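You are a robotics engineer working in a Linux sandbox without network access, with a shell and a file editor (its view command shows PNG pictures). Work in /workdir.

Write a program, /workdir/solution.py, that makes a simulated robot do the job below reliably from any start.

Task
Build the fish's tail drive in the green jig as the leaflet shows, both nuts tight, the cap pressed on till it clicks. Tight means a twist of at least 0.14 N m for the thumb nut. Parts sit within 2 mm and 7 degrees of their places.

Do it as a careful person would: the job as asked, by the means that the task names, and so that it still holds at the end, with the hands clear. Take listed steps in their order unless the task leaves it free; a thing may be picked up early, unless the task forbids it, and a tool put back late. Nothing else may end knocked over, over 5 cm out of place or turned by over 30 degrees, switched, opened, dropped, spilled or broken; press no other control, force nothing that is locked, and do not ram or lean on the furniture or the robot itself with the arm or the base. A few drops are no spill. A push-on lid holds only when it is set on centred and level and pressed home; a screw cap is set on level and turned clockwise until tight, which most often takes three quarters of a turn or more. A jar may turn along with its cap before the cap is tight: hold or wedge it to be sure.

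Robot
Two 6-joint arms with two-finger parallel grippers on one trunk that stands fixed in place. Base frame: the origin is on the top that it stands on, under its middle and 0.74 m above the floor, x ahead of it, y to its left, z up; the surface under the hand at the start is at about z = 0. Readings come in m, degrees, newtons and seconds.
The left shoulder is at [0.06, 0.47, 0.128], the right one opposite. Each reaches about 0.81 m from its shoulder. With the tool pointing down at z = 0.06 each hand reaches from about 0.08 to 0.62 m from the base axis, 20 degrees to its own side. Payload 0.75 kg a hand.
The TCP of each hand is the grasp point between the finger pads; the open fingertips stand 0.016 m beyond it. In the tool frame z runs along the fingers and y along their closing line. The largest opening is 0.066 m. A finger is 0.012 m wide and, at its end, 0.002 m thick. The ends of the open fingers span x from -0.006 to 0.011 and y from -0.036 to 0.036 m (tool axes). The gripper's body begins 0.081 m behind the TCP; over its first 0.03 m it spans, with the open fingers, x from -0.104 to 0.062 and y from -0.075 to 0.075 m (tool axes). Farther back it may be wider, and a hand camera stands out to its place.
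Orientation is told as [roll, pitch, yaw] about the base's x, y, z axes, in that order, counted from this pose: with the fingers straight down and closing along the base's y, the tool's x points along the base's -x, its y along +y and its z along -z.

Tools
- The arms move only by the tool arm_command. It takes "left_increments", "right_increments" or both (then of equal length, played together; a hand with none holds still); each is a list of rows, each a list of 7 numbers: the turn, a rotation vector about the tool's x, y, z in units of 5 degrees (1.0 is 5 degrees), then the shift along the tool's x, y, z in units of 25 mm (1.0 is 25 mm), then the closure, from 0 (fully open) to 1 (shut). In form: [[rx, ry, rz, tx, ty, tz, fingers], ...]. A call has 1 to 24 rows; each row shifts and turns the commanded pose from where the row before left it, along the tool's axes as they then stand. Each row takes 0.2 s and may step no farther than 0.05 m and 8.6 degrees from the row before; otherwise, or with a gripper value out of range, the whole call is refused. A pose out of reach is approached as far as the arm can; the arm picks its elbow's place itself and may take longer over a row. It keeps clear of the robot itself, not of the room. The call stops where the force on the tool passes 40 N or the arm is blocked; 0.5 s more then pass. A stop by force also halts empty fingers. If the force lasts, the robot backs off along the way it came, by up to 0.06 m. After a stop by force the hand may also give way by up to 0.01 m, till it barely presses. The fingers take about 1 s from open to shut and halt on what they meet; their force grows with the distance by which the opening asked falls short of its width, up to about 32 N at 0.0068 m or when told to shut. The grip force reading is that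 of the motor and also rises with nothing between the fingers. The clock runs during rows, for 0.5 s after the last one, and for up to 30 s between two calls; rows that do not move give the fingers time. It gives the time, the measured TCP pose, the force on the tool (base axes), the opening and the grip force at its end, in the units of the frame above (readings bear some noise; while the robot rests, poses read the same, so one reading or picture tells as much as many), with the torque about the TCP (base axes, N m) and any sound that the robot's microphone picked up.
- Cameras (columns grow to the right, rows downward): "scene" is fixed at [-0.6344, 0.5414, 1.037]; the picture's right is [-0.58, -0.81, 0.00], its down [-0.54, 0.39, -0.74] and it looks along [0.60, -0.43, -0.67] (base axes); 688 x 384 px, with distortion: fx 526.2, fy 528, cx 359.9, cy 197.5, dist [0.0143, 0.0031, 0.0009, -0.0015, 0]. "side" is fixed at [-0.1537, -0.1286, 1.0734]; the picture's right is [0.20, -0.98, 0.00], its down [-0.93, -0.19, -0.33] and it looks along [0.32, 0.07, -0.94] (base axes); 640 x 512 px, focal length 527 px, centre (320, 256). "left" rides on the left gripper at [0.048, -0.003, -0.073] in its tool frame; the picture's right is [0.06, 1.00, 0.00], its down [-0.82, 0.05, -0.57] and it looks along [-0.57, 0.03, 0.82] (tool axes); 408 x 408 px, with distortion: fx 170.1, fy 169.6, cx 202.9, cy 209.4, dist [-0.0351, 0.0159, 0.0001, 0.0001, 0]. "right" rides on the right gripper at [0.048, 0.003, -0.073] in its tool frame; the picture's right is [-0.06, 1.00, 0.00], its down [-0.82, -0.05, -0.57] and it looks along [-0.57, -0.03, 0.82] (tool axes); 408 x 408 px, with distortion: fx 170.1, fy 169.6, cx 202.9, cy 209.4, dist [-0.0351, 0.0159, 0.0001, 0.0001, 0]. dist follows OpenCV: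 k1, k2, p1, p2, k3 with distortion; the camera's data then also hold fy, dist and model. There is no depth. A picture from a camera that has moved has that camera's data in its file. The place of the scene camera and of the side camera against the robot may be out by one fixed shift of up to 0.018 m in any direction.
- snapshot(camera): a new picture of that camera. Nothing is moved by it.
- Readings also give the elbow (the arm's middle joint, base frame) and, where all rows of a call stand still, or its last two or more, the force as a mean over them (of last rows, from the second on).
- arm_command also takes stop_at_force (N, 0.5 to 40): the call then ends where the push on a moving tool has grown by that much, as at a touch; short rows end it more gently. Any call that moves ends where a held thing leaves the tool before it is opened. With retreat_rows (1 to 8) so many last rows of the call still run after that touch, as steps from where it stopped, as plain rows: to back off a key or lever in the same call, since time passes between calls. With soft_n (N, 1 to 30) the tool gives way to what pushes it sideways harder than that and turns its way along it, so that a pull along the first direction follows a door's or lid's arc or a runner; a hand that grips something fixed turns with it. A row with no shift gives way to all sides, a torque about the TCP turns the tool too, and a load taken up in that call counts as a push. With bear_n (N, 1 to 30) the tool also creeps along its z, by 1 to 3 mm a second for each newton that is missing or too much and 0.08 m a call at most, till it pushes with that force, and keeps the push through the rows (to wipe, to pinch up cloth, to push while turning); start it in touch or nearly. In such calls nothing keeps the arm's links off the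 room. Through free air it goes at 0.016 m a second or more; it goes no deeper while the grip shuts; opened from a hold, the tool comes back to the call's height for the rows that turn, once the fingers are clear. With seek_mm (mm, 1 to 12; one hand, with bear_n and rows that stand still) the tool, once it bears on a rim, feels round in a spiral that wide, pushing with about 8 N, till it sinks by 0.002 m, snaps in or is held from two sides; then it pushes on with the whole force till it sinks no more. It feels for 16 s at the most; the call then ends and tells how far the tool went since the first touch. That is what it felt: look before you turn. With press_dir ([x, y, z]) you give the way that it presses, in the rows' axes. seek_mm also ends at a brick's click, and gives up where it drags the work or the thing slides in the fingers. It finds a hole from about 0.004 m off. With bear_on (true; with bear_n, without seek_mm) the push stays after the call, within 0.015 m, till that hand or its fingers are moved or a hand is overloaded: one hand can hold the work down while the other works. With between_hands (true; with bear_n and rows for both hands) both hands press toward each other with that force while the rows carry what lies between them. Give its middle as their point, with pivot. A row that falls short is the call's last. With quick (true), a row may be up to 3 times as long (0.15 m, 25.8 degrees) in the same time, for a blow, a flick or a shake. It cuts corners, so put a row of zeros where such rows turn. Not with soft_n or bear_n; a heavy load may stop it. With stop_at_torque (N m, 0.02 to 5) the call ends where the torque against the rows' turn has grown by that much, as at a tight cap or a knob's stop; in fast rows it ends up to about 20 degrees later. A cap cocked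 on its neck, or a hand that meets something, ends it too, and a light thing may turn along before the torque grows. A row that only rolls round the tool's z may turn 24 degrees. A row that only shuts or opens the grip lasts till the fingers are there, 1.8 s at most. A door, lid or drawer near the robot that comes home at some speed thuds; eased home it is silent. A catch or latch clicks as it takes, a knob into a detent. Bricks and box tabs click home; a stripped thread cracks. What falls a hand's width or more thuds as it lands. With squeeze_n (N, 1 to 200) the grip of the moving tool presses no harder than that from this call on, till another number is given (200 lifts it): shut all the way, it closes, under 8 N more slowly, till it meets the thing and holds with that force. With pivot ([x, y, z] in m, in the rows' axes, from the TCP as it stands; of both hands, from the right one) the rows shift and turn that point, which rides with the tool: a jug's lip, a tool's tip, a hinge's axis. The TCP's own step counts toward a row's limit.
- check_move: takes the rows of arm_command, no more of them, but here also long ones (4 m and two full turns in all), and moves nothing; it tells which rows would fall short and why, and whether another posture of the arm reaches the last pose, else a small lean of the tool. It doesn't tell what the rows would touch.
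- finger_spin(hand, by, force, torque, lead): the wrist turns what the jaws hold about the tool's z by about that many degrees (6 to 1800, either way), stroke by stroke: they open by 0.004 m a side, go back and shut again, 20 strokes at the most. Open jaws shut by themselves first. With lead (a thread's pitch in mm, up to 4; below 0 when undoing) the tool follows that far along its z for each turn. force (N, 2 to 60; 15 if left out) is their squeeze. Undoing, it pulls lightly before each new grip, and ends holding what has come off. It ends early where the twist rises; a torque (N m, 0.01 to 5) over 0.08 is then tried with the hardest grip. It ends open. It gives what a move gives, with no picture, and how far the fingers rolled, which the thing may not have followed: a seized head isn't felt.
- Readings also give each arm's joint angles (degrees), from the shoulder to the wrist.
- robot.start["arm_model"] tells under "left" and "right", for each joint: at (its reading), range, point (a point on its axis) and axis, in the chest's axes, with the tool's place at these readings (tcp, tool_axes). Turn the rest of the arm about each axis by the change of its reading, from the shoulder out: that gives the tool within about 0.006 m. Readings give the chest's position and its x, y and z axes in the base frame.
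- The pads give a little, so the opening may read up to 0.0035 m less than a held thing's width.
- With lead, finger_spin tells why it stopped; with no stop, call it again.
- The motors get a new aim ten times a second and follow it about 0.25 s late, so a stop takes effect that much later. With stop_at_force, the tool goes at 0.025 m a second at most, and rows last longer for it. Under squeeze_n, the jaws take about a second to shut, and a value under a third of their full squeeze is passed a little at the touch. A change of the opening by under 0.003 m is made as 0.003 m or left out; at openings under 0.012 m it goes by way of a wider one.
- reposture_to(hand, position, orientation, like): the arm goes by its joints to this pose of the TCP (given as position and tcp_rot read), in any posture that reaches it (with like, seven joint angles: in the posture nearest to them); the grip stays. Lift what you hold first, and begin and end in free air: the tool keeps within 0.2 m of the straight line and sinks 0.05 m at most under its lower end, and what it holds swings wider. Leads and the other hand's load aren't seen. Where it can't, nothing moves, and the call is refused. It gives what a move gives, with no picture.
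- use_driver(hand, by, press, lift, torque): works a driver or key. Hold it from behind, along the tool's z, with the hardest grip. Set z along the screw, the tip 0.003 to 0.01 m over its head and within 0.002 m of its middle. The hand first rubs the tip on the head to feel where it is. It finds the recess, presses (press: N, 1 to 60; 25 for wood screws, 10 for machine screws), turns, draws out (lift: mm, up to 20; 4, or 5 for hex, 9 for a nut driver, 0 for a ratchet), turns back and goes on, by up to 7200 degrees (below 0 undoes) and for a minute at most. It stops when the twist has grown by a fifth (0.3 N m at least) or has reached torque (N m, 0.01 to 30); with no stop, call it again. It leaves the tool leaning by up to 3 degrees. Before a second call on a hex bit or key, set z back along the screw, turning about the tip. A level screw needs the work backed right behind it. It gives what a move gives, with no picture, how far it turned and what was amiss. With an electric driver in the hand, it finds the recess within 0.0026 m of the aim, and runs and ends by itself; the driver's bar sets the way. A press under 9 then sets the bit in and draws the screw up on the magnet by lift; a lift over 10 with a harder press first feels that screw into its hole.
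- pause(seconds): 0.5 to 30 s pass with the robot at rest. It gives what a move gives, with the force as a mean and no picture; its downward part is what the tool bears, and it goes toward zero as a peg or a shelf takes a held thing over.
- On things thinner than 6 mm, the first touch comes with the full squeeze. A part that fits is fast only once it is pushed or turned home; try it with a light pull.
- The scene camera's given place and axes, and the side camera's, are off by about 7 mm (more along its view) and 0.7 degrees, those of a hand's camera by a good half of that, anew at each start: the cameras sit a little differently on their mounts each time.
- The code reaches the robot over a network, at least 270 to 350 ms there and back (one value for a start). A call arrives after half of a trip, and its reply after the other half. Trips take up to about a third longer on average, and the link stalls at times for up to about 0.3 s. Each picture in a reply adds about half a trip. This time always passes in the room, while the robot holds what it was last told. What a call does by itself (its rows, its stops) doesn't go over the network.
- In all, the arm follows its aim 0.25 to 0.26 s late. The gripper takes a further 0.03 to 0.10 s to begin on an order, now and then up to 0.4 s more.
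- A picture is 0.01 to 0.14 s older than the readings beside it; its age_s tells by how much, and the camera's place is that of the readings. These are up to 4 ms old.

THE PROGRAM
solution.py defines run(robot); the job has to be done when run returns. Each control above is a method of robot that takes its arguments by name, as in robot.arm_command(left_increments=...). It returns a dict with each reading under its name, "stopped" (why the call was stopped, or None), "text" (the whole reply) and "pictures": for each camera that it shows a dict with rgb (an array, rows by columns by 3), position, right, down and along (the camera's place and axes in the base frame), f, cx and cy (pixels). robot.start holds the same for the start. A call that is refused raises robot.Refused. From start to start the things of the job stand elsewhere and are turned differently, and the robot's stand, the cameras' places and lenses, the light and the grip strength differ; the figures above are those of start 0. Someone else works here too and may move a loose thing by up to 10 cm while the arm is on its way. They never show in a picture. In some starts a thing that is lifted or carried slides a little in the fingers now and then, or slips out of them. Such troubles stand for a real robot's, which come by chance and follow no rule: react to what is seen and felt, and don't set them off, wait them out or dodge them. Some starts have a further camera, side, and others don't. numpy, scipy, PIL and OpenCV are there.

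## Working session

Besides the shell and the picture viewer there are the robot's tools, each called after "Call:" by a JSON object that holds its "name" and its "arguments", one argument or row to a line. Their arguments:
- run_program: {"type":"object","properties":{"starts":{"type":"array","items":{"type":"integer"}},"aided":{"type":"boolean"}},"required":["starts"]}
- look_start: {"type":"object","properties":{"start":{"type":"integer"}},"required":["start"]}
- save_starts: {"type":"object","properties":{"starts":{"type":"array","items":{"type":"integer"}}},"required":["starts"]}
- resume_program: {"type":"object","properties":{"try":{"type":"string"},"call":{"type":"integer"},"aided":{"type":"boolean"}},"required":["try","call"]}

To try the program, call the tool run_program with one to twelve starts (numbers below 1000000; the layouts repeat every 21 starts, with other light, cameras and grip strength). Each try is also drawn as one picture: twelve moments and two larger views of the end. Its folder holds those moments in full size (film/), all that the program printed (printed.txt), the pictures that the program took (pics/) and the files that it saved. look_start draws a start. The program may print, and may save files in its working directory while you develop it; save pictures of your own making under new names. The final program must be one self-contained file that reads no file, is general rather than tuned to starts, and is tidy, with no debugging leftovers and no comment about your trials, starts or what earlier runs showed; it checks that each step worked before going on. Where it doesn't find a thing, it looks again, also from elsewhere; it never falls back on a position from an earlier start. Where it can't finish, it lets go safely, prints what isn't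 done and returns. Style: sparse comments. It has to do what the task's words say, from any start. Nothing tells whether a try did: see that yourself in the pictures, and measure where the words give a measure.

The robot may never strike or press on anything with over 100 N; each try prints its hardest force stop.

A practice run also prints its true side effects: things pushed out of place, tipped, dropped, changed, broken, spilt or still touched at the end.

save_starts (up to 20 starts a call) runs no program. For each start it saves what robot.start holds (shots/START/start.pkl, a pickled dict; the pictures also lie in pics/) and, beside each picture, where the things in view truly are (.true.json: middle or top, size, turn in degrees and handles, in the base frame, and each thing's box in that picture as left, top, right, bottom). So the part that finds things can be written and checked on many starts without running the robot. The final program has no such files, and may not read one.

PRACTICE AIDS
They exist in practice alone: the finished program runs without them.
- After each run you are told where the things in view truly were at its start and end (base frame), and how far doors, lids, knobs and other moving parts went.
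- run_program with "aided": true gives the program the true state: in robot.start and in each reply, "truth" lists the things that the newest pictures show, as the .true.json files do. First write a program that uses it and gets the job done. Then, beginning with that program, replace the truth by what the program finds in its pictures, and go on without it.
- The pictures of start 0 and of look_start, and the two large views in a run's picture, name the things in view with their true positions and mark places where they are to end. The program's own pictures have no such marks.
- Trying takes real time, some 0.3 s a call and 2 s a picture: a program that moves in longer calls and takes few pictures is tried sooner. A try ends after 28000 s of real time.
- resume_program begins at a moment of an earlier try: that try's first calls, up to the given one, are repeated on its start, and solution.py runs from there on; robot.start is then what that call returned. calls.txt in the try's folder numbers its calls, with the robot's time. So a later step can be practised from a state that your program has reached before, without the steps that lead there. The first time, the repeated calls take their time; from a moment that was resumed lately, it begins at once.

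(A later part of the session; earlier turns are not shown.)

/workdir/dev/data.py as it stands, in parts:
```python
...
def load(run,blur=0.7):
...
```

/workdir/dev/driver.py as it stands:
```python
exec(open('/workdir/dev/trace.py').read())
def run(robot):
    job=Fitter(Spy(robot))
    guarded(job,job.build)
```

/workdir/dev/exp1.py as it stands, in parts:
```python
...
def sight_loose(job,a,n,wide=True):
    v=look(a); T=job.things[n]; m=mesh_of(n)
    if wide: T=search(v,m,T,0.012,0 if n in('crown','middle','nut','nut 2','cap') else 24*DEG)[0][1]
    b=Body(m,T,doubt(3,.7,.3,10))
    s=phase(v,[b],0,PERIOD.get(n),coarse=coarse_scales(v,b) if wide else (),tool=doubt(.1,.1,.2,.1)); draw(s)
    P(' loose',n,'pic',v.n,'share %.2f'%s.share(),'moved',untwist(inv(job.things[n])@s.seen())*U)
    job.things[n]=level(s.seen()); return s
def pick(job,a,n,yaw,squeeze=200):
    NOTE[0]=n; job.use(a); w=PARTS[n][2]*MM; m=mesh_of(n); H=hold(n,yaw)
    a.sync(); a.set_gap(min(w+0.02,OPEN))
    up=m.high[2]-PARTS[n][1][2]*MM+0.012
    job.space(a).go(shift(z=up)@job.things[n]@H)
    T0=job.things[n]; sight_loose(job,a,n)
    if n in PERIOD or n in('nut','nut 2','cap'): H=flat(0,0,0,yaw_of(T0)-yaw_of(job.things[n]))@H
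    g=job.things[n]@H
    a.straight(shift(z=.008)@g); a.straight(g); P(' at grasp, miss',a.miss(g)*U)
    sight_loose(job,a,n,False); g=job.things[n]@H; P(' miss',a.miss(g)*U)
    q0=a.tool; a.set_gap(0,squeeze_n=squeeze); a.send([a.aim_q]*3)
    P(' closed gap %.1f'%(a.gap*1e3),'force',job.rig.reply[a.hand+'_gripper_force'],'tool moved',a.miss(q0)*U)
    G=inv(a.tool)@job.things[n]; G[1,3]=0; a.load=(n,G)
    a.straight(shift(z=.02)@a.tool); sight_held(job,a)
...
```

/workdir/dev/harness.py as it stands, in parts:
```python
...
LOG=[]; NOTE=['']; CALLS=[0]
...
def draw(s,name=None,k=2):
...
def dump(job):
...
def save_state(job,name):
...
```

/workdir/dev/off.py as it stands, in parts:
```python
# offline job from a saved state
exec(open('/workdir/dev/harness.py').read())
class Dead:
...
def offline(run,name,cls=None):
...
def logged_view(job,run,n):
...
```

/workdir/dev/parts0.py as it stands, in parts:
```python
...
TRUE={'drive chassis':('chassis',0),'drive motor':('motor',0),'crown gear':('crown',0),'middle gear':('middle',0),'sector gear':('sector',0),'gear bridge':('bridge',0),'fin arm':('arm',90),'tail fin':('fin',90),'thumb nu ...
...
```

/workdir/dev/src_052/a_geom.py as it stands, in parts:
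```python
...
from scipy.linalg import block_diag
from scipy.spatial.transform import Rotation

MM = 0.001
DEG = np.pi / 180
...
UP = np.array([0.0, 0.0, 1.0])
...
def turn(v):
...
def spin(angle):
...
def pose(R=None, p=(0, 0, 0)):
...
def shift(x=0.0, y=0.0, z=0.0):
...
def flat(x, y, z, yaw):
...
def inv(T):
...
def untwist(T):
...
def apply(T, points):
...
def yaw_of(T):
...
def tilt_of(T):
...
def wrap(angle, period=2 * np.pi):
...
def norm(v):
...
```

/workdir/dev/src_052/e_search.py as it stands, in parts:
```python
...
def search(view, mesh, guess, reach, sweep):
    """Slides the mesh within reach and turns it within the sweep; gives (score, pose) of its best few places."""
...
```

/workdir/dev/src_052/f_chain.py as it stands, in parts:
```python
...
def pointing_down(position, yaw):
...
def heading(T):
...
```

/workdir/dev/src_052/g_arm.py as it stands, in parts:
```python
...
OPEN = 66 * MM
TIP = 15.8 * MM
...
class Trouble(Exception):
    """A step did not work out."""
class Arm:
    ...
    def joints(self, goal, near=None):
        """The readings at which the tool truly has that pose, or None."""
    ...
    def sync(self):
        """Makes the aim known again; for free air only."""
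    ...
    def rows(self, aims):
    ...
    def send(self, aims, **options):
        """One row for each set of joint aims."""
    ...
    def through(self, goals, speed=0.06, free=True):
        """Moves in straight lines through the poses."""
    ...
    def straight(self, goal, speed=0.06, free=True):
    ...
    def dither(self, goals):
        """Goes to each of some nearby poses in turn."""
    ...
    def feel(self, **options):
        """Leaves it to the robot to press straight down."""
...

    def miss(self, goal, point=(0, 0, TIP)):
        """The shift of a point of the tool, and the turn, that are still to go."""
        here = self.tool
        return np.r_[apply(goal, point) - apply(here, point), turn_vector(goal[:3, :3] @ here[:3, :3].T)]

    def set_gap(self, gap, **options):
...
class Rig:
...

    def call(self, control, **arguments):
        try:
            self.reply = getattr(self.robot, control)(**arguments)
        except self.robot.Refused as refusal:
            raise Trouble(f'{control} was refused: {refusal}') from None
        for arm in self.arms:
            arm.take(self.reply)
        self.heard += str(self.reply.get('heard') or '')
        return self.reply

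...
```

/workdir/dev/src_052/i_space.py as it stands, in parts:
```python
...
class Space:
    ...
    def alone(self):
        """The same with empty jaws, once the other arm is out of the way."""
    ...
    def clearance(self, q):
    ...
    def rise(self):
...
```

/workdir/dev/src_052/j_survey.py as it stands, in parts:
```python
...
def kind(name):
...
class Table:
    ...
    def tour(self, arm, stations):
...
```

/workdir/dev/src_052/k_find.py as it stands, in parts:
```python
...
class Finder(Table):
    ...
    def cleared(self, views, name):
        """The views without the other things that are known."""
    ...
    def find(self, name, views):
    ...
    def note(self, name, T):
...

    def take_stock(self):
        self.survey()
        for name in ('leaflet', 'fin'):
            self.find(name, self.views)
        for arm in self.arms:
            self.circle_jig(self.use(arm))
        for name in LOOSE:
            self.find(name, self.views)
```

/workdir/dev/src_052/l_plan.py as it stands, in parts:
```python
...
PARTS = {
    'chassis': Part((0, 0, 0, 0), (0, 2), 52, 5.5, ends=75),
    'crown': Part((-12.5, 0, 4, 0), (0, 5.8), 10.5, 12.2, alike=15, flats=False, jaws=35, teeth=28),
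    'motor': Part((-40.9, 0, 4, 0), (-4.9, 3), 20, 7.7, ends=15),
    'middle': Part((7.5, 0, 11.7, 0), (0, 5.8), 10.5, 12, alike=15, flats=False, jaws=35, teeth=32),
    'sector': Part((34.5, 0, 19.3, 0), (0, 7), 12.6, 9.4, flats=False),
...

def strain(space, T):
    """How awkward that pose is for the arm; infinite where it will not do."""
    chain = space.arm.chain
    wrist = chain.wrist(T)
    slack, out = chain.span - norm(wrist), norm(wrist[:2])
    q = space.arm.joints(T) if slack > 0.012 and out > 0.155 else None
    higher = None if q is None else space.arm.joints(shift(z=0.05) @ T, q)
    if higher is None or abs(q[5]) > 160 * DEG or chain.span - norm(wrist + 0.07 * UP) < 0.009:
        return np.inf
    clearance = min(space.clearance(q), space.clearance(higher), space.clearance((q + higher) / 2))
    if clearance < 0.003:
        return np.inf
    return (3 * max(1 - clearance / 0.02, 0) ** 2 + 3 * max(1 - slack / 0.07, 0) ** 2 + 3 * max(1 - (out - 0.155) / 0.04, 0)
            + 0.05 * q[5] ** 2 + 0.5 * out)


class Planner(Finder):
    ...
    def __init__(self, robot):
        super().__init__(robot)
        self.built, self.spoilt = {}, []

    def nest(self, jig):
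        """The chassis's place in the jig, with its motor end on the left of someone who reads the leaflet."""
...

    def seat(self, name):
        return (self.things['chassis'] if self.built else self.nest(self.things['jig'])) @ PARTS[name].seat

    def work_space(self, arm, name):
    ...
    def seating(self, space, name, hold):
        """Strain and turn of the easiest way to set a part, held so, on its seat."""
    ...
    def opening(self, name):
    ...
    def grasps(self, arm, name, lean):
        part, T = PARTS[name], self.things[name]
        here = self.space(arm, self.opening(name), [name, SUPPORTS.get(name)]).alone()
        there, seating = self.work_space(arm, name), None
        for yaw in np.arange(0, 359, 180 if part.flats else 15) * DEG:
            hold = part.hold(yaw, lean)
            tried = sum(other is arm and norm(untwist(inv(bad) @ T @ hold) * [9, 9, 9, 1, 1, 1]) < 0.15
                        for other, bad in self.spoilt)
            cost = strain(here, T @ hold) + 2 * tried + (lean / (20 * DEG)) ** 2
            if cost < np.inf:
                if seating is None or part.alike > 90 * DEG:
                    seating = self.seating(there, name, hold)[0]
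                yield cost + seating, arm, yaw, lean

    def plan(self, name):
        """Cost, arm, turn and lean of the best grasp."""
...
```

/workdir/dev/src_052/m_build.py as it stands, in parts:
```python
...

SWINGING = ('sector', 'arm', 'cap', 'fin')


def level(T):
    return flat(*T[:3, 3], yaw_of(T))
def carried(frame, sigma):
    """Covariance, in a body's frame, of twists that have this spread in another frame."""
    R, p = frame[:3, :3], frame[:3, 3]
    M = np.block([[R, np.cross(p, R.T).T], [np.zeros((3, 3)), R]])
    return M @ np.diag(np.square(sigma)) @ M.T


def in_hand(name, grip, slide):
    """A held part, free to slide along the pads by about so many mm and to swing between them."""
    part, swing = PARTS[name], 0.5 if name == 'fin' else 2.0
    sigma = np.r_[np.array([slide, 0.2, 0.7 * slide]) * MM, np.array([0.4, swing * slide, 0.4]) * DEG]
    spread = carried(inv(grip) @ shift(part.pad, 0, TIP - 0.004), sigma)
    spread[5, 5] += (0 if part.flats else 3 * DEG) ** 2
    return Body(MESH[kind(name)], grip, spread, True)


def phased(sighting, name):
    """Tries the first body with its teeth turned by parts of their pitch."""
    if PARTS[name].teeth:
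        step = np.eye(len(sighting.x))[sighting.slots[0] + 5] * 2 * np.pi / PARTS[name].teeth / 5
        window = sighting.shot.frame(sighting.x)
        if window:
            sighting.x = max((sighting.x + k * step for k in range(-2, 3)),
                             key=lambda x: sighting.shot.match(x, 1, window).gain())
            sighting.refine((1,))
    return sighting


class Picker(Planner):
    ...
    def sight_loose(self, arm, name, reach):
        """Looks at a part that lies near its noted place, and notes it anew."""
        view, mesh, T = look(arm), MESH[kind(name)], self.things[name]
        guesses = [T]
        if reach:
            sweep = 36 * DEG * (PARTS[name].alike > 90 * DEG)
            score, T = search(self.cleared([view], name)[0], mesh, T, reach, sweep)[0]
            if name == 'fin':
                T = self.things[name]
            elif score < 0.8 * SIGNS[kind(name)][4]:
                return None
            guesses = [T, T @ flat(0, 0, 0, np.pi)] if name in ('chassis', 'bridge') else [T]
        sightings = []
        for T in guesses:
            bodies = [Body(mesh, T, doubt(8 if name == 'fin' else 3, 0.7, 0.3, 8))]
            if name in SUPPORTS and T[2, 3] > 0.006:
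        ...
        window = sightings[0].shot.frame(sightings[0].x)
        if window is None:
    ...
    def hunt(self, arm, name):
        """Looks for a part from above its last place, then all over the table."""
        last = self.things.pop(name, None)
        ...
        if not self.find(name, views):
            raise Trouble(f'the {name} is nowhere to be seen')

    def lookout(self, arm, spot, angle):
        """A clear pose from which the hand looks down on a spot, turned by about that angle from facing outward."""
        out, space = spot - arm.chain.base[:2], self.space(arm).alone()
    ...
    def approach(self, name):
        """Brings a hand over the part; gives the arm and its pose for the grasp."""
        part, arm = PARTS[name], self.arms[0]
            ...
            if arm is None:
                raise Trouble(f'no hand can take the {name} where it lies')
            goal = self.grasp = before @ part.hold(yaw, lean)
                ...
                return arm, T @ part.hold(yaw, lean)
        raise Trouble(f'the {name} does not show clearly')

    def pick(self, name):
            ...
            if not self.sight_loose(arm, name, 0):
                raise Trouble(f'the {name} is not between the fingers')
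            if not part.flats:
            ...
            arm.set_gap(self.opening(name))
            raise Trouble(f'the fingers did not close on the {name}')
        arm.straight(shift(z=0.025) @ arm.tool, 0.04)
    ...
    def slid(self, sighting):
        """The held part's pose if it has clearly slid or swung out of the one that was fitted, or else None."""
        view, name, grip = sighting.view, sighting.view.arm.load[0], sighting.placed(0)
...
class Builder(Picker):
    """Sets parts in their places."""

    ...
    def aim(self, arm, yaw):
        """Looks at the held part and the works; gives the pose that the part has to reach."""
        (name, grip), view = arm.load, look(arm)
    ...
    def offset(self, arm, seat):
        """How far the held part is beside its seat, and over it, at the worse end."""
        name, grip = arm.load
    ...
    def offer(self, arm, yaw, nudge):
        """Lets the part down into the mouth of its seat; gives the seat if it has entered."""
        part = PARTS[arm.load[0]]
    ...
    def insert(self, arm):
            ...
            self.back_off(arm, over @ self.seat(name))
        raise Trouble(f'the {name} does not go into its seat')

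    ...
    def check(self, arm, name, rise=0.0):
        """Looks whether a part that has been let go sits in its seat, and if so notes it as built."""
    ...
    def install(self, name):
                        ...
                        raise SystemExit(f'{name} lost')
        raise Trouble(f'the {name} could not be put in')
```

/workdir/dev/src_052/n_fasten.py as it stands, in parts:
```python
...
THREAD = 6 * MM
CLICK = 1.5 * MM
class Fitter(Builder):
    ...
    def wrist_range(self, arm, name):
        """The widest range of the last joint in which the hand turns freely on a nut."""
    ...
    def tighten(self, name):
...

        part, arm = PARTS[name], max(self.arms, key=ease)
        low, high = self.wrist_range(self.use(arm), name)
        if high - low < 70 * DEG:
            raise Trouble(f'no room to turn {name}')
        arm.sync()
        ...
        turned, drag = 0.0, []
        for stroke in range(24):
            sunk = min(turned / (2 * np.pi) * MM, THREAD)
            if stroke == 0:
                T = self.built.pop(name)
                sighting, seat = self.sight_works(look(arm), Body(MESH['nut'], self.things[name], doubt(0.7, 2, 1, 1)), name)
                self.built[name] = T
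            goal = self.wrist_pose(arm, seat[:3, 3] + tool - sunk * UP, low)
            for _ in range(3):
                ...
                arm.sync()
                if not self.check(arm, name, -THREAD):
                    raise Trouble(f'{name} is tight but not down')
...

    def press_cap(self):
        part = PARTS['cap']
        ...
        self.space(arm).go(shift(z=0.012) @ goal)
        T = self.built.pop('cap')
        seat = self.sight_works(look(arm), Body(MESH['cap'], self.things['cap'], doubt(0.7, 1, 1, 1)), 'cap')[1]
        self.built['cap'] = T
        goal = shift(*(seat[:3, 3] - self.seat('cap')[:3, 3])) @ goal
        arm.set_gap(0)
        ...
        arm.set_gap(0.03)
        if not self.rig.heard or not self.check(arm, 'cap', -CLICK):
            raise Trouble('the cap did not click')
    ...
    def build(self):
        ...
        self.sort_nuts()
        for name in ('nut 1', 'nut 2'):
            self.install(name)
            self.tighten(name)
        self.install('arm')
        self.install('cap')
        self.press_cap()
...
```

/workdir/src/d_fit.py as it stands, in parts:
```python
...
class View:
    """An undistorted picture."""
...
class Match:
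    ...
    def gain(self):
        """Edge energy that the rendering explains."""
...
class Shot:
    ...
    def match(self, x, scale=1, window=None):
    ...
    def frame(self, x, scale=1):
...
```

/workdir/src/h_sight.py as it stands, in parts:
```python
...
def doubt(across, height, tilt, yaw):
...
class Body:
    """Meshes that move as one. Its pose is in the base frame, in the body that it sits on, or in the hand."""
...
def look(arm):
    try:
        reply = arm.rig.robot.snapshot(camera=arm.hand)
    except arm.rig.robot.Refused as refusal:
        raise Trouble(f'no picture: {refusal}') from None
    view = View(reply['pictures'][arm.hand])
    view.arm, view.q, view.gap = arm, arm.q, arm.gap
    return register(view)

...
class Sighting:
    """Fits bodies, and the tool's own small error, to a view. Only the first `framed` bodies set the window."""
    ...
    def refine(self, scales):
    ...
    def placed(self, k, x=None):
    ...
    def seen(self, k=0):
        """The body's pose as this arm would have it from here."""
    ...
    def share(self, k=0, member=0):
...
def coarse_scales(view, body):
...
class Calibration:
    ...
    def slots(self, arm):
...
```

```bash
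cd /workdir; head -c 900 runs/054_start152/printed.txt; echo; cat > src/m_pick.py <<'E'


# ---------------------------------------------------------------- picking

def level(T):
    return flat(*T[:3, 3], yaw_of(T))


def carried(frame, sigma):
    """Covariance, in a body's frame, of twists that have this spread in another frame."""
    R, p = frame[:3, :3], frame[:3, 3]
    M = np.block([[R, np.cross(p, R.T).T], [np.zeros((3, 3)), R]])
    return M @ np.diag(np.square(sigma)) @ M.T


def in_hand(name, grip, slide):
    """A held part, free to slide along the pads by about so many mm and to swing between them."""
    part, swing = PARTS[name], 0.5 if name == 'fin' else 2.0
    sigma = np.r_[np.array([0.7 * slide, 0.2, slide]) * MM, np.array([0.4, swing * slide, 0.4]) * DEG]
    spread = carried(inv(grip) @ shift(part.pad, 0, TIP - 0.004), sigma)
    spread[5, 5] += (0 if part.flats else 3 * DEG) ** 2
    return Body(MESH[kind(name)], grip, spread, True)


def phased(sighting, name):
    """Tries the first body with its teeth turned by parts of their pitch."""
    if PARTS[name].teeth:
        step = np.eye(len(sighting.x))[sighting.slots[0] + 5] * 2 * np.pi / PARTS[name].teeth / 5
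        window = sighting.shot.frame(sighting.x)
        if window:
            sighting.x = max((sighting.x + k * step for k in range(-2, 3)),
                             key=lambda x: sighting.shot.match(x, 1, window).gain())
            sighting.refine((1,))
    return sighting


def likeliest(sightings):
    """Of several fits to one view, the one that explains the most."""
    windows = np.array([window for window in (s.shot.frame(s.x) for s in sightings) if window])
    if not len(windows):
        return sightings[0]
    low, high = windows[:, :2].min(0), (windows[:, :2] + windows[:, 2:]).max(0)
    return max(sightings, key=lambda sighting: sighting.shot.match(sighting.x, 1, (*low, *(high - low))).gain())


class Picker(Planner):
    """Picks parts up and puts them down."""

    def sight_loose(self, arm, name, reach):
        """Looks at a part that lies near its noted place, and notes it anew."""
        view, mesh, T = look(arm), MESH[kind(name)], self.things[name]
        supported = name in SUPPORTS and T[2, 3] > 0.006
        guesses = [T := shift(z=0.012 * supported - T[2, 3]) @ T]
        if reach and name != 'fin':
            sweep = 36 * DEG * (PARTS[name].alike > 90 * DEG)
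            score, T = search(self.cleared([view], name)[0], mesh, T, reach, sweep)[0]
            if score < 0.8 * SIGNS[kind(name)][4]:
                return None
            guesses = [T, T @ flat(0, 0, 0, np.pi)] if name in ('chassis', 'bridge') else [T]
        sightings = []
        for T in guesses:
            bodies = [Body(mesh, T, doubt(8 if name == 'fin' else 3, 0.7, 0.3, 8))]
            if supported:
                bodies.append(Body(MESH[SUPPORTS[name]], flat(*T[:2, 3], 0, yaw_of(T)), doubt(6, 0.7, 0.3, 6)))
            sightings.append(phased(Sighting(view, bodies, len(bodies), doubt(0.1, 0.1, 0.2, 0.1),
                                             coarse_scales(view, bodies[0]) if reach else ()), name))
        best = likeliest(sightings)
        if best.share() < 0.2:
            return None
        self.note(name, level(best.seen()))
        return best

    def hunt(self, arm, name):
        """Looks for a part from above its last place, then all over the table."""
        last = self.things.pop(name, None)
        self.things.pop(SUPPORTS.get(name), None)
        if last is not None:
            views = []
            for yaw in (0, 120, -120):
                goal = self.lookout(arm, last[:2, 3], yaw * DEG, HIGH if name == 'fin' else 0.17)
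                if goal is not None:
                    self.space(self.use(arm)).go(goal)
                    views.append(look(arm))
                if len(views) > 1 + (name == 'fin') and self.find(name, views):
                    return
        views = [view for arm in self.arms for view in self.tour(self.use(arm), STATIONS)]
        if not self.find(name, views):
            raise Trouble(f'the {name} is nowhere to be seen')

    def lookout(self, arm, spot, angle, height):
        """A clear pose from which the hand looks down on a spot, turned by about that angle from facing outward."""
        out, space = spot - arm.chain.base[:2], self.space(arm).alone()
        for z in np.arange(height, HIGH + MM, 0.035):
            for back in (0, 0.04, 0.08):
                place = arm.chain.base[:2] + out * np.clip(norm(out) - back, 0.2, 0.47) / norm(out)
                goal = pointing_down((*place, z), np.arctan2(out[1], out[0]) + angle)
                q = arm.joints(goal)
                if q is not None and space.clearance(q) > 0.025:
                    return goal
        return None

    def approach(self, name):
        """Brings a hand over the part; gives the arm and its pose for the grasp."""
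        part, arm = PARTS[name], self.arms[0]
        over = shift(z=MESH[kind(name)].high[2] - part.tips[2] + 0.014)
        for _ in range(8):
            if name not in self.things:
                self.hunt(arm, name)
            before = self.things[name]
            cost, arm, yaw, lean = self.plan(name)
            if arm is None:
                raise Trouble(f'no hand can take the {name} where it lies')
            goal = before @ part.hold(yaw, lean)
            self.spoilt.append([arm, goal, 1.0])
            self.use(arm).sync()
            arm.set_gap(self.opening(name))
            self.space(arm).go(over @ goal)
            if not self.sight_loose(arm, name, 0.014):
                self.hunt(arm, name)
                continue
            T = self.things[name]
            turned = wrap(yaw_of(T) - yaw_of(before))
            goal = T @ part.hold(yaw - turned * (not part.flats), lean)
            if part.alike < 90 * DEG or abs(turned) < 20 * DEG:
                if arm.reaches(goal):
                    return arm, goal
                self.spoilt[-1][2] = np.inf
        raise Trouble(f'the {name} does not show clearly')

    def grasp(self, name):
        part = PARTS[name]
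        arm, goal = self.approach(name)
        hold = inv(self.things[name]) @ goal
        arm.straight(shift(z=arm.tool[2, 3] - goal[2, 3]) @ goal)
        for _ in range(4):
            arm.through([shift(z=0.008) @ goal, goal])
            before = self.things[name]
            if not self.sight_loose(arm, name, 0):
                raise Trouble(f'the {name} is not between the fingers')
            if not part.flats:
                hold = flat(0, 0, 0, yaw_of(before) - yaw_of(self.things[name])) @ hold
            goal = self.things[name] @ hold
            miss = arm.miss(goal)
            if norm(miss[:3]) < 1.6 * MM and abs(miss[5]) < 2 * DEG:
                break
        grip = inv(arm.tool) @ self.things[name]
        grip = pose(inv(hold)[:3, :3], grip[:3, 3])
        grip[1, 3] -= apply(grip, part.tips)[1]
        self.origin = self.things[name]
        if not self.shut(arm, name, grip):
            raise Trouble(f'the fingers did not close on the {name}')
        return arm

    def shut(self, arm, name, grip):
        """Closes the fingers on a part; tells whether they hold it."""
        gap = arm.gap
        arm.set_gap(0)
        arm.send([arm.aim_q] * 3)
        arm.load = name, grip
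        if not self.holds(arm):
            arm.load = None
            arm.set_gap(gap)
        return bool(arm.load)

    def holds(self, arm):
        width = PARTS[arm.load[0]].width
        return max(width - 4.5 * MM, 1.2 * MM) < arm.gap < width + 1.5 * MM

    def pick(self, name):
        arm = self.grasp(name)
        arm.straight(shift(z=0.025) @ arm.tool, 0.04)
        self.keep_hold(arm)
        sighting = phased(Sighting(look(arm), [in_hand(*arm.load, 0.8)], scales=(3, 2, 1)), name)
        slid = self.slid(sighting)
        arm.load = name, sighting.placed(0) if slid is None else slid
        return arm

    def keep_hold(self, arm):
        if not self.holds(arm):
            raise Trouble(f'the {arm.load[0]} has slipped')

    def slid(self, sighting):
        """The held part's pose if it has clearly slid or swung out of the one that was fitted, or else None."""
        view, name, grip = sighting.view, sighting.view.arm.load[0], sighting.placed(0)
        backdrop = [Body(body.members, sighting.seen(k)) for k, body in enumerate(sighting.bodies) if k]
        pivot, tool = shift(PARTS[name].pad, 0, TIP - 0.004), doubt(0.1, 0.1, 0.05, 0.05)
        kept, trials = Sighting(view, [in_hand(name, grip, 0.3)] + backdrop, 1, tool, scales=(1,)), []
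        for x, z, pitch in ((0, 0, 0), (0, 0, 12), (0, 0, -12), (0, 0, 24), (0, 0, -24), (4, 0, 0), (-4, 0, 0), (0, 4, 0)):
            guess = pivot @ pose(turn([0, pitch * DEG, 0]), (x * MM, 0, z * MM)) @ inv(pivot) @ grip
            trials.append(Sighting(view, [in_hand(name, guess, 3.0)] + backdrop, 1, tool, scales=(3, 2)))
        best = likeliest(trials)
        best.refine((1,))
        phased(best, name)
        change = untwist(inv(pivot) @ best.placed(0) @ inv(grip) @ pivot)
        far = norm(change[:3]) > 1.5 * MM or abs(change[4]) > 3 * DEG
        return best.placed(0) if far and 1 - best.share() < 0.8 * (1 - kept.share()) else None

    def release(self, arm):
        name, grip = arm.load
        self.things[name] = arm.tool @ grip
        arm.load = None
        arm.set_gap(min(max(arm.gap + 0.012, 0.026 * (name == 'fin')), OPEN))
        arm.straight(shift(z=0.055 if name == 'fin' else 0.03) @ arm.tool, 0.05, False)
        arm.sync()

    def put_back(self, arm):
        """Sets the held part down where it was taken from."""
        name, grip = arm.load
        space = self.space(arm, without=[SUPPORTS.get(name)])
        goal = min((self.origin @ flat(0, 0, 0, yaw) @ inv(grip) for yaw in np.arange(0, 359 * DEG, PARTS[name].alike)),
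                   key=lambda T: strain(space, shift(z=0.01) @ T))
        space.go(shift(z=0.025) @ goal)
        arm.straight(goal, 0.02, False)
        self.release(arm)
        self.things[name] = self.origin

    def make_room(self, spot):
        """Slides the fin on its stand a few centimetres away from a spot."""
        if 'stand' not in self.things or 'fin' in self.built or self.slid_stand:
            return
        own, others = (np.concatenate([apply(T, MESH[kind(name)].cloud) for name, T in self.things.items()
                                       if (name in ('fin', 'stand')) == wanted]) for wanted in (True, False))
        tree, sail = KDTree(others), own[own[:, 2] > 0.13, :2]
        least = min(tree.query(own)[0].min(), 0.009) - MM
        steps = [spin(angle) @ [length, 0, 0] for angle in np.arange(0, 360, 15) * DEG for length in (0.02, 0.03, 0.041)]
        steps = [step for step in steps if all(tree.query(own + step * k / 4)[0].min() > least for k in range(1, 5))]
        step = max(steps + [np.zeros(3)], key=lambda step: np.linalg.norm(sail + step[:2] - spot[:2], axis=1).min())
        if norm(step):
            arm = self.grasp('fin')
            self.slid_stand = True
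            arm.straight(shift(*step) @ arm.tool, 0.03, False)
            self.release(arm)
            self.note('fin', level(shift(*step) @ self.origin))
            self.sight_loose(arm, 'fin', 0.014)
E
cat > src/n_build.py <<'E'


# ---------------------------------------------------------------- placing

SWINGING = ('sector', 'arm', 'cap', 'fin')
NUDGES = [(0, 0), (0, 0), (1, 0), (-1, 0), (0, 0), (0, 1), (0, -1), (2, 0), (-2, 0)]


class Builder(Picker):
    """Sets parts in their places."""

    def works(self, without=None):
        """What is built so far: the jig, the chassis with its fixed parts, and those that swing on it."""
        jig = Body(MESH['jig'], self.things['jig'])
        built = {name: T for name, T in self.built.items() if name != without}
        if not built:
            return [jig]
        chassis = Body([(MESH[kind(name)], T) for name, T in built.items() if name not in SWINGING],
                       self.things['chassis'], doubt(0.5, 0.3, 0.15, 0.3))
        if 'sector' not in built:
            return [jig, chassis]
        shaft = PARTS['sector'].seat
        swinging = [(MESH[name], inv(shaft) @ T) for name, T in built.items() if name in SWINGING]
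        return [jig, chassis, Body(swinging, shaft @ flat(0, 0, 0, self.swing), doubt(0.2, 0.4, 0.5, 2.5), on=chassis)]

    def sight_works(self, view, bodies, name):
        """Fits a body and the works; gives the sighting and the seat of that part as the arm has it now."""
        sighting = Sighting(view, bodies, len(bodies), doubt(1.5, 1.5, 0.4, 0.4), scales=(3, 2, 1))
        if len(bodies) == 2:
            return sighting, self.nest(sighting.seen(1))
        if len(bodies) == 4 and sighting.share(3) > 0.3:
            self.swing = wrap(yaw_of(sighting.seen(3)) - yaw_of(sighting.seen(2)))
        return sighting, sighting.seen(2) @ self.place(name)

    def aim(self, arm, yaw):
        """Looks at the held part and the works; gives the pose that the part has to reach."""
        self.keep_hold(arm)
        (name, grip), view = arm.load, look(arm)
        sighting, seat = self.sight_works(view, [in_hand(name, grip, 0.6)] + self.works(), name)
        slid = self.slid(sighting)
        if slid is not None:
            sighting, seat = self.sight_works(view, [in_hand(name, slid, 0.6)] + self.works(), name)
        arm.load = name, sighting.placed(0)
        return seat @ flat(0, 0, 0, yaw)

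    def offset(self, arm, seat):
        """How far the held part is beside its seat, and over it, at the worse end."""
        name, grip = arm.load
        ends = np.array([[1, 0, 0], [-1, 0, 0]]) * PARTS[name].ends
        off = apply(arm.tool @ grip, ends) - apply(seat, ends)
        return np.linalg.norm(off[:, :2], axis=1).max(), off[:, 2].max()

    def wiggle(self, arm, seat, depth):
        """Turns and shifts the held part to and fro about its seat while it is let down by that depth."""
        name, grip = arm.load
        angle = min(1.2 * MM / max(PARTS[name].ends, MM), 3.5 * DEG)
        there = shift(z=self.offset(arm, seat)[1] - depth) @ seat
        figure = [(0, 0, 1), (0, 0, -1), (1, 0, 0), (-1, 0, 0), (0, 1, 0), (0, -1, 0), (1, 0, 1), (-1, 0, -1), (0, 0, 0)]
        arm.dither([there @ flat(1.2 * MM * x, 1.2 * MM * y, 0, angle * yaw) @ inv(grip) for x, y, yaw in figure])

    def offer(self, arm, yaw, nudge):
        """Lets the part down into the mouth of its seat; gives the seat if it has entered."""
        part = PARTS[arm.load[0]]
        seat = self.aim(arm, yaw)
        nudge = shift(*spin(heading(arm.tool)) @ nudge)
        goal = nudge @ seat @ inv(arm.load[1])
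        for tries_left in (2, 1, 0):
            arm.straight(shift(z=part.entry + 3 * MM) @ goal, 0.03)
            if self.offset(arm, nudge @ seat)[0] < 0.7 * MM or not tries_left:
                break
            arm.straight(shift(z=part.entry + 7 * MM) @ goal)
        arm.straight(shift(z=part.entry - 3.5 * MM) @ goal, 0.02, False)
        for remedy in ['wiggle'] * part.flats + ['seek'] * (not part.ends) + [None]:
            if part.ends:
                seat = self.aim(arm, yaw)
            if self.offset(arm, seat)[1] < part.entry - 1.8 * MM:
                return seat
            if remedy == 'wiggle':
                self.wiggle(arm, nudge @ seat, 3.5 * MM)
            elif remedy == 'seek':
                arm.feel(bear_n=3, seek_mm=3)
        return None

    def lower(self, arm, seat, yaw):
        """Takes a part that has entered its seat on down; tells whether it can drop the rest of the way."""
        goal = shift(z=-MM) @ seat @ inv(arm.load[1])
        goal[:2, 3] += ((arm.tool @ arm.load[1])[:2, 3] - seat[:2, 3]) / 2
        arm.straight(goal, 0.03, False)
        free = min(PARTS[arm.load[0]].entry - 2.5 * MM, 5 * MM)
        for allowed in (1.5 * MM, free, free):
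            seat = self.aim(arm, yaw)
            height = self.offset(arm, seat)[1]
            if height < allowed:
                return True
            self.wiggle(arm, seat, min(height + 2 * MM, 6 * MM))
        return self.offset(arm, self.aim(arm, yaw))[1] < free

    def insert(self, arm):
        name, grip = arm.load
        part = PARTS[name]
        cost, yaw = self.seating(self.work_space(arm, name), name, inv(grip))
        if cost == np.inf:
            return False
        over = shift(z=part.entry + part.over + 9 * MM) @ self.seat(name) @ flat(0, 0, 0, yaw)
        self.space(arm).go(over @ inv(grip))
        for x, y in NUDGES:
            seat = self.offer(arm, yaw, np.array([x, y, 0]) * MM)
            if seat is not None and (self.lower(arm, seat, yaw) or part.teeth):
                return True
            arm.straight(shift(z=max(over[2, 3] - (arm.tool @ arm.load[1])[2, 3], 4 * MM)) @ arm.tool, 0.03, False)
            arm.sync()
        return False

    def vantage(self, arm, name, unlike=None):
        """Brings the hand to where its camera sees a seat aslant, from beside the chassis if it can."""
        seat, space, options = self.seat(name), self.space(arm, 0.05).alone(), [(np.inf, None)]
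        for back, height in ((0.03, 0.06), (0.06, 0.07), (0.09, 0.08), (0, 0.07), (0.05, 0.15)):
            for angle in np.arange(0, 360, 30) * DEG:
                yaw = yaw_of(self.things['jig']) + angle
                T = pointing_down(seat[:3, 3] + height * UP, yaw) @ shift(back)
                q = arm.joints(T)
                if q is not None and (unlike is None or abs(wrap(yaw - unlike)) > 40 * DEG):
                    options.append((strain(space, T) + 1.5 * np.cos(angle) ** 2 + 0.3 * abs(q[5] - arm.q[5]), T))
            if min(option[0] for option in options) < 2.5:
                break
        goal = min(options, key=lambda option: option[0])[1]
        if goal is not None:
            self.space(arm).rise()
            arm.set_gap(0.05)
            self.space(arm).go(goal)

    def sight_seated(self, view, name):
        """Fits a part that has been let go on its seat; gives the sighting and the part's pose in that seat."""
        part, works, sightings = PARTS[name], self.works(name), []
        yaw = wrap(yaw_of(self.things[name]) - yaw_of(self.seat(name)))
        place = self.place(name) if len(works) > 1 else inv(self.things['jig']) @ self.seat(name)
        for z in (self.things[name][2, 3] - self.seat(name)[2, 3], part.entry / 2):
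            body = Body(MESH[kind(name)], place @ flat(0, 0, z, yaw), doubt(0.5 if part.ends else 0.25, 2.5, 1, 3),
                        on=works[len(works) > 1])
            sighting, seat = self.sight_works(view, [body] + works, name)
            sighting.seat = seat
            sightings.append(phased(sighting, name))
        best = likeliest(sightings)
        return best, inv(best.seat) @ best.seen(0)

    def inspect(self, arm, name, rise=0.0):
        """How high a part that has been let go sits over its seat, or None if it is not on it."""
        self.things[name] = self.seat(name) @ flat(0, 0, rise, yaw_of(self.things[name]) - yaw_of(self.seat(name)))
        heights = []
        for unlike in (None, True):
            self.vantage(arm, name, unlike and heading(arm.tool))
            sighting, off = self.sight_seated(look(arm), name)
            if sighting.share() > 0.3 and norm(off[:2, 3]) < 2 * MM and tilt_of(off) < 6 * DEG:
                heights.append(apply(off, np.array([[1, 0, 0], [-1, 0, 0]]) * PARTS[name].ends)[:, 2].max() - rise)
                if heights[-1] < 1.6 * MM:
                    self.accept(name, off, rise)
                    return 0.0
        return min(heights, default=None)

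    def accept(self, name, off, rise):
        if name == 'chassis':
            self.things[name] = self.nest(self.things['jig']) @ flat(*off[:2, 3], 0, yaw_of(off))
            self.built[name] = np.eye(4)
            return
        if name == 'sector':
            self.swing += yaw_of(off)
        yaw = yaw_of(off) * (name not in ('motor', 'bridge', 'sector'))
        self.built[name] = PARTS[name].seat @ flat(0, 0, rise, yaw)
        self.things[name] = self.seat(name) @ flat(0, 0, rise, yaw)

    def ease_down(self, arm, name, hold, height):
        """Takes hold again of a part that sits high on its seat, and works it down."""
        seat = self.things[name]
        goal = shift(z=height) @ seat @ hold
        arm.set_gap(min(max(PARTS[name].width + 0.012, 0.026 * (name == 'fin')), OPEN))
        self.space(arm).go(shift(z=0.03) @ goal)
        sighting, off = self.sight_seated(look(arm), name)
        arm.straight(sighting.seen(0) @ hold, 0.04)
        if self.shut(arm, name, inv(hold)):
            self.lower(arm, sighting.seat @ flat(0, 0, 0, yaw_of(off)), yaw_of(off))
            self.release(arm)
        else:
            self.space(arm).rise()

    def recover(self):
        """Brings the hands into free air after a trouble, and notes what they have lost."""
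        for arm in self.arms:
            if arm.load:
                self.rig.call('pause', seconds=1.0)
            if arm.load and not self.holds(arm):
                name, grip = arm.load
                arm.load, self.things[name], self.lost = None, level(arm.tool @ grip) * 1, (arm, name)
                self.things[name][2, 3] = 0
                arm.set_gap(0.03)
            self.space(arm).rise()

    def install(self, name):
        for _ in range(6):
            try:
                self.recover()
                if self.lost:
                    (arm, lost), self.lost = self.lost, None
                    self.hunt(arm, lost)
                arm = next((arm for arm in self.arms if arm.load), None) or self.pick(name)
                if not self.insert(arm):
                    self.put_back(arm)
                    raise Trouble(f'the {name} does not go into its seat')
                hold = inv(arm.load[1])
                self.release(arm)
                for _ in range(3):
                    height = self.inspect(arm, name)
                    if not height:
                        break
                    self.ease_down(arm, name, hold, height)
                if name in self.built:
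                    self.spoilt = []
                    return
                self.lost = arm, name
                raise Trouble(f'the {name} is not in its seat')
            except Trouble as trouble:
                print(f'{trouble}; trying again')
        raise Trouble(f'the {name} could not be put in')
E
rm src/m_build.py; git mv 2>/dev/null; mv src/n_fasten.py src/o_fasten.py; python - <<'E'
def sub(path,old,new,count=1):
    s=open(path).read(); assert old in s,(path,old); open(path,'w').write(s.replace(old,new,count))
sub('src/a_geom.py',"from scipy.spatial.transform","from scipy.spatial import KDTree\nfrom scipy.spatial.transform")
sub('src/g_arm.py',"    def miss(self, goal, point",'''    def reaches(self, goal):
        """Whether the robot will let the tool go straight there."""
        q = self.joints(goal, self.q)
        return q is not None and 'short' not in self.rig.ask('check_move', **{self.hand + '_increments': self.rows([q])})['text']

    def miss(self, goal, point''')
sub('src/g_arm.py','''    def call(self, control, **arguments):
        try:
            self.reply = getattr(self.robot, control)(**arguments)
        except self.robot.Refused as refusal:
            raise Trouble(f'{control} was refused: {refusal}') from None
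''','''    def ask(self, control, **arguments):
        try:
            return getattr(self.robot, control)(**arguments)
        except self.robot.Refused as refusal:
            raise Trouble(f'{control} was refused: {refusal}') from None

    def call(self, control, **arguments):
        self.reply = self.ask(control, **arguments)
''')
sub('src/h_sight.py','''    try:
        reply = arm.rig.robot.snapshot(camera=arm.hand)
    except arm.rig.robot.Refused as refusal:
        raise Trouble(f'no picture: {refusal}') from None
    view = View(reply['pictures'][arm.hand])
''','''    view = View(arm.rig.ask('snapshot', camera=arm.hand)['pictures'][arm.hand])
''')
sub('src/l_plan.py',"        self.built, self.spoilt = {}, []\n","        self.built, self.swing, self.spoilt = {}, 0.0, []\n        self.origin, self.lost, self.slid_stand = None, None, False\n")
sub('src/l_plan.py','''    def seat(self, name):
        return (self.things['chassis'] if self.built else self.nest(self.things['jig'])) @ PARTS[name].seat
''','''    def place(self, name):
        """A part's seat in the chassis."""
        return PARTS[name].seat @ flat(0, 0, 0, self.swing * (name in SWINGING))

    def seat(self, name):
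        return (self.things['chassis'] if self.built else self.nest(self.things['jig'])) @ self.place(name)
''')
sub('src/n_build.py',"SWINGING = ('sector', 'arm', 'cap', 'fin')\n","")
sub('src/l_plan.py',"\n\ndef strain(","SWINGING = ('sector', 'arm', 'cap', 'fin')\n\n\ndef strain(")
sub('src/l_plan.py','''            tried = sum(other is arm and norm(untwist(inv(bad) @ T @ hold) * [9, 9, 9, 1, 1, 1]) < 0.15
                        for other, bad in self.spoilt)
            cost = strain(here, T @ hold) + 2 * tried + (lean / (20 * DEG)) ** 2
''','''            tried = sum(cost for other, bad, cost in self.spoilt
                        if other is arm and norm(untwist(inv(bad) @ T @ hold) * [9, 9, 9, 1, 1, 1]) < 0.11)
            cost = strain(here, T @ hold) + tried + (lean / (20 * DEG)) ** 2
''')
sub('src/l_plan.py',"+ 3 * max(1 - (out - 0.155) / 0.04, 0)","+ max(1 - (out - 0.155) / 0.04, 0)")
sub('src/o_fasten.py','''        part, arm = PARTS[name], max(self.arms, key=ease)
        low, high = self.wrist_range(self.use(arm), name)
        if high - low < 70 * DEG:
''','''        part, arm = PARTS[name], max(self.arms, key=ease)
        low, high = self.wrist_range(self.use(arm), name)
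        if high - low < 50 * DEG:
''')
sub('src/o_fasten.py','''                T = self.built.pop(name)
                sighting, seat = self.sight_works(look(arm), Body(MESH['nut'], self.things[name], doubt(0.7, 2, 1, 1)), name)
                self.built[name] = T
''','''                seat = self.sight_seated(look(arm), name)[0].seat
''')
sub('src/o_fasten.py',"if not self.check(arm, name, -THREAD):","if self.inspect(arm, name, -THREAD) != 0:")
sub('src/o_fasten.py','''        T = self.built.pop('cap')
        seat = self.sight_works(look(arm), Body(MESH['cap'], self.things['cap'], doubt(0.7, 1, 1, 1)), 'cap')[1]
        self.built['cap'] = T
''','''        seat = self.sight_seated(look(arm), 'cap')[0].seat
''')
sub('src/o_fasten.py',"if not self.rig.heard or not self.check(arm, 'cap', -CLICK):","if not self.rig.heard or self.inspect(arm, 'cap', -CLICK) != 0:")
sub('src/o_fasten.py','''        for name in ('nut 1', 'nut 2'):
            self.install(name)
''','''        for name in ('nut 1', 'nut 2'):
            if all(np.ptp(self.wrist_range(arm, name)) < 140 * DEG for arm in self.arms):
                self.make_room(self.seat(name)[:3, 3])
            self.install(name)
''')
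sub('src/o_fasten.py',"for stroke in range(24):","for stroke in range(60):")
E
grep -n "SWINGING" -B3 -A3 src/l_plan.py | head -30
```

```text
0 -32 clear 21 out 198 q [ -16.   -7.  151.   32.   61. -142.] strain 0.4 {'stopped': None, 'text': "left hand would fall short: row 2 (row 2: the arm would meet the robot's body; short by 0.009 m and 0.0 degrees; no clear posture reaches the last pose from here; it does with the tool turned by [3.0, 12.0, -8.0] degrees about the base axes)", 'left hand would fall short': "row 2 (row 2: the arm would meet the robot's body; short by 0.009 m and 0.0 degrees; no clear posture reaches the last pose from here; it does with the tool turned by [3.0, 12.0, -8.0] degrees about the base axes)", 'truth': [{'name': 'drive chassis', 'centre': [0.166, 0.05, 0.034], 'size': [0.16, 0.052, 0.047], 'yaw': -90.0, 'tilt': 0, 'foot_top_z': [0.01, 0.057]}, {'name': 'drive motor', 'centre': [0.21, 0.411, 0.008], 'size': [0.039, 0.02, 0.015], 'yaw': -108.0, 'tilt': 0, 'foot_top_z': [0.0, 0.015]}, {'name': 'crow
38-    'cap': Part((34.5, 0, 47, 0), (0, 4), 14, 6, alike=15, flats=False),
39-    'fin': Part((34.5, 0, 45.5, 90), (0, 88), 3, 14, ends=37, alike=180),
40-}
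41:SWINGING = ('sector', 'arm', 'cap', 'fin')
42-
43-
44-def strain(space, T):
--
72-
73-    def place(self, name):
74-        """A part's seat in the chassis."""
75:        return PARTS[name].seat @ flat(0, 0, 0, self.swing * (name in SWINGING))
76-
77-    def seat(self, name):
78-        return (self.things['chassis'] if self.built else self.nest(self.things['jig'])) @ self.place(name)
```

```bash
cd /workdir; export OMP_NUM_THREADS=1 OPENBLAS_NUM_THREADS=1; python - <<'E'
def sub(path,old,new,count=1):
    s=open(path).read(); assert old in s,(path,old); open(path,'w').write(s.replace(old,new,count))
sub('src/n_build.py','''        if name == 'sector':
            self.swing += yaw_of(off)
        yaw = yaw_of(off) * (name not in ('motor', 'bridge', 'sector'))
''','''        if name in ('sector', 'arm'):
            self.swing += wrap(yaw_of(off), np.pi)
        yaw = yaw_of(off) * bool(PARTS[name].teeth)
''')
sub('src/n_build.py','''                arm.load, self.things[name], self.lost = None, level(arm.tool @ grip) * 1, (arm, name)
                self.things[name][2, 3] = 0
''','''                arm.load, self.things[name], self.lost = None, shift(*(arm.tool @ grip)[:2, 3]), (arm, name)
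''')
sub('src/n_build.py','''        seat = self.things[name]
        goal = shift(z=height) @ seat @ hold
''','''        goal = shift(z=height) @ self.things[name] @ hold
''')
E
cat > dev/trace.py <<'E'
# tracing wrappers for the build layer
exec(open('/workdir/dev/harness.py').read())
import functools,traceback,resource
TR=open('trace.txt','w')
def P(*a): print('[%d]'%CALLS[0],*a,file=TR,flush=True)
def truth_of(job,name,near):
    c=[t for t in (job.rig.robot.truth or []) if TRUE.get(t['name'],[0])[0]==kind(name)]
    if not c: return ''
    t=min(c,key=lambda t:norm(np.array(t['centre'][:2])-near[:2,3]))
    return 'TRUTH %s yaw %.0f tilt %.0f z %s'%(np.array(t['centre'][:2])*1e3,t['yaw']+TRUE[t['name']][1],t['tilt'],np.array(t['foot_top_z'])*1e3)
def pz(T): return '%s yaw %.1f tilt %.1f'%((T[:3,3]*1e3).round(1),yaw_of(T)/DEG,tilt_of(T)/DEG)
def r1(v): return np.round(v,1)
def hook(cls,name,after=None,before=None):
    f=getattr(cls,name)
    def g(self,*a,**k):
        b=before(self,*a,**k) if before else None
        r=f(self,*a,**k)
        if after: after(self,r,b,*a,**k)
        return r
    setattr(cls,name,g)
def _loose(job,s,b,arm,name,reach):
    if s: draw(s); P(' loose',name,'pic',s.view.n,'share %.2f'%s.share(),'moved',r1(untwist(inv(b)@job.things[name])*U),pz(job.things[name]),truth_of(job,name,b))
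    else: P(' loose',name,'NOT SEEN pic',len(LOG)-1,truth_of(job,name,b))
hook(Picker,'sight_loose',_loose,lambda job,arm,name,reach:job.things[name])
hook(Planner,'plan',lambda job,r,b,name:P('plan',name,'cost %.1f'%r[0],r[1] and r[1].hand,'yaw %.0f lean %.0f'%(r[2]/DEG,r[3]/DEG)))
def _pick(job,arm,b,name):
    s=HELD[0]; draw(s); P(' held',name,'pic',s.view.n,'share %.2f'%s.share(),'change',r1(s.x[7:14]*np.r_[U,1e3]),'gap %.1f'%(arm.gap*1e3),truth_of(job,name,arm.tool)); HELD[0]=None
hook(Picker,'pick',_pick)
HELD=[None]
def _slid(job,r,b,s):
    if len(s.bodies)==1: HELD[0]=s
    if r is not None: P('   SLID',s.view.n,r1(untwist(shift(-PAD,0,.004-TIP)@r@inv(s.placed(0))@shift(PAD,0,TIP-.004))*U))
hook(Picker,'slid',_slid)
def _works(job,r,b,view,bodies,name):
    arm=view.arm; s,seat=r
    if not bodies[0].held: return
    draw(s); P(' works',name,'pic',s.view.n,'shares',np.array([s.share(k) for k in range(len(s.bodies))]),'tool',r1(s.x[:6]*U),'first',r1(s.x[7:14]*np.r_[U,1e3]),'off',r1(untwist(inv(seat)@arm.tool@s.placed(0))*U))
hook(Builder,'sight_works',_works)
def _seated(job,r,b,view,name):
    s,off=r; draw(s); P(' seated',name,'pic',view.n,'shares',np.array([s.share(k) for k in range(len(s.bodies))]),'tool',r1(s.x[:6]*U),'off',r1(untwist(off)*U),truth_of(job,name,job.seat(name)))
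hook(Builder,'sight_seated',_seated)
LAST=[None]
def _offset(job,r,b,arm,seat):
    if LAST[0]!=CALLS[0]: P('   offset',r1(np.array(r)*1e3),'xy',r1(((arm.tool@arm.load[1])[:2,3]-seat[:2,3])*1e3),'F',arm.force)
    LAST[0]=CALLS[0]
hook(Builder,'offset',_offset)
hook(Builder,'wiggle',None,lambda job,*a:P('   WIGGLE'))
hook(Builder,'offer',lambda job,r,b,*a:r is None and P('   NOT ENTERED'),lambda job,arm,yaw,nudge:P('  OFFER',nudge[:2]*1e3))
hook(Builder,'lower',lambda job,r,b,*a:r or P('   NOT LOWERED'))
hook(Builder,'ease_down',None,lambda job,*a:P('  EASE DOWN'))
hook(Picker,'put_back',None,lambda job,*a:P('  PUT BACK'))
hook(Picker,'make_room',lambda job,r,b,spot:P(' ROOM',pz(job.things['fin'])))
hook(Picker,'shut',lambda job,r,b,arm,name,grip:r or P('  SHUT FAILED'))
hook(Picker,'holds',lambda job,r,b,arm:r or P('  gap %.1f'%(arm.gap*1e3)))
hook(Arm,'reaches',lambda arm,r,b,goal:r or P('  NO REACH'))
hook(Arm,'feel',lambda arm,r,b,**k:P('   SEEK',(arm.rig.reply['stopped'] or '')[:90]))
hook(Arm,'roll',lambda arm,r,b,angle,step,**k:P('   roll %.0f ->%.1f twist %.2f'%(angle/DEG,arm.q[5]*arm.chain.clockwise/DEG,arm.twist),'' if r else arm.rig.reply['stopped'][:60]) if angle>13*DEG or abs(arm.twist)>.075 else None)
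hook(Builder,'inspect',lambda job,r,b,arm,name,rise=0:P(' CHECK',name,r,truth_of(job,name,job.seat(name))))
hook(Picker,'hunt',lambda job,r,b,arm,name:P(' HUNTED',name,pz(job.things[name]),truth_of(job,name,job.things[name])),lambda job,arm,name:P(' HUNT',name))
def _note(tag):
    def f(job,name=''): NOTE[0]=tag+' '+name; P('====',NOTE[0],'t=%.0f'%job.rig.robot.time,'cpu %.0f'%time.process_time(),'mem %.0f'%(resource.getrusage(0).ru_maxrss/1e3))
    return f
hook(Builder,'install',lambda job,r,b,name:save_state(job,name.replace(' ','')),_note('install'))
hook(Fitter,'tighten',lambda job,r,b,name:save_state(job,'tight'+name[-1]),_note('tighten'))
hook(Fitter,'press_cap',lambda job,r,b:save_state(job,'pressed'),_note('press'))
hook(Finder,'take_stock',lambda job,r,b:(save_state(job,'stock'),P('missing',[n for n in LOOSE if n not in job.things])))
_call=Rig.call; KNOWN={}
def call(self,control,**k):
    r=_call(self,control,**k)
    if r.get('heard') or r['stopped']: P('   !!',r.get('heard') or '',(r['stopped'] or '')[:200])
    held=[kind(a.load[0]) for a in self.arms if a.load]
    for t in r.get('truth') or []:
        n=TRUE.get(t['name'],[t['name']])[0]; c=np.array(t['centre']); old=KNOWN.setdefault(n,[])
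        if n in held: KNOWN[n]=[]; continue
        if len(old)>=1+(n=='nut') and min(norm(c-o) for o in old)>.0035:
            k=int(np.argmin([norm(c-o) for o in old])); P('   ?? MOVED',n,old[k]*1e3,c*1e3,'tilt',t['tilt']); old[k]=c
        elif all(norm(c-o)>.0035 for o in old): old.append(c)
    return r
Rig.call=call
_print=print
def print(*a,**k):
    _print(*a,**k)
    if 'file' not in k: P('PRINT',*a)
def guarded(job,f):
    try: f()
    except BaseException as e:
        P('END',traceback.format_exc()); _print('FAILED at',NOTE[0],repr(e)[:200])
    else: P('END ok'); _print('finished')
    finally: dump(job)
E
cat dev/parts0.py; cp dev/driver.py solution.py
cat > dev/t14.py <<'E'
exec(open('/workdir/dev/off.py').read())
for run,state,name in (('052_start150','sector','bridge'),('052_start148','middle','sector'),('052_start151','sector','bridge')):
    job=offline(run,state); job.swing=0
    L=pickle.load(open('runs/%s/log.pkl'%run,'rb'))['log']; n=max(i for i,l in enumerate(L) if l['note']=='install '+name)
    v=logged_view(job,run,n); job.things[name]=job.seat(name)
    s,off=job.sight_seated(v,name); print(run,name,s.share(),untwist(off)*U)
E
python dev/t14.py
```

```text
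exec(open('/workdir/dev/shape.py').read())
TRUE={'drive chassis':('chassis',0),'drive motor':('motor',0),'crown gear':('crown',0),'middle gear':('middle',0),'sector gear':('sector',0),'gear bridge':('bridge',0),'fin arm':('arm',90),'tail fin':('fin',90),'thumb nut':('nut',0),'shaft cap':('cap',0),'leaflet':('leaflet',0),'fin stand':('stand',0),'bridge rest':('rest',0)}
def true_things(truth):
    out={}
    for t in truth:
        if t['name'] not in TRUE: continue
        n,a=TRUE[t['name']]
        if n=='nut' and 'nut' in out: n='nut 2'
        out[n]=flat(*t['centre'][:2],t['foot_top_z'][0],(t['yaw']+a)*DEG)
    return out
052_start150 bridge 0.6821097135543823 [ 0.44  0.2  -3.75 -0.78  2.53 -0.04]
052_start148 sector 0.7108724117279053 [ 0.15 -0.46  0.98  0.48 -0.16  0.74]
052_start151 bridge 0.6115399599075317 [-0.01  0.21  1.11  0.18 -0.29  0.05]
```

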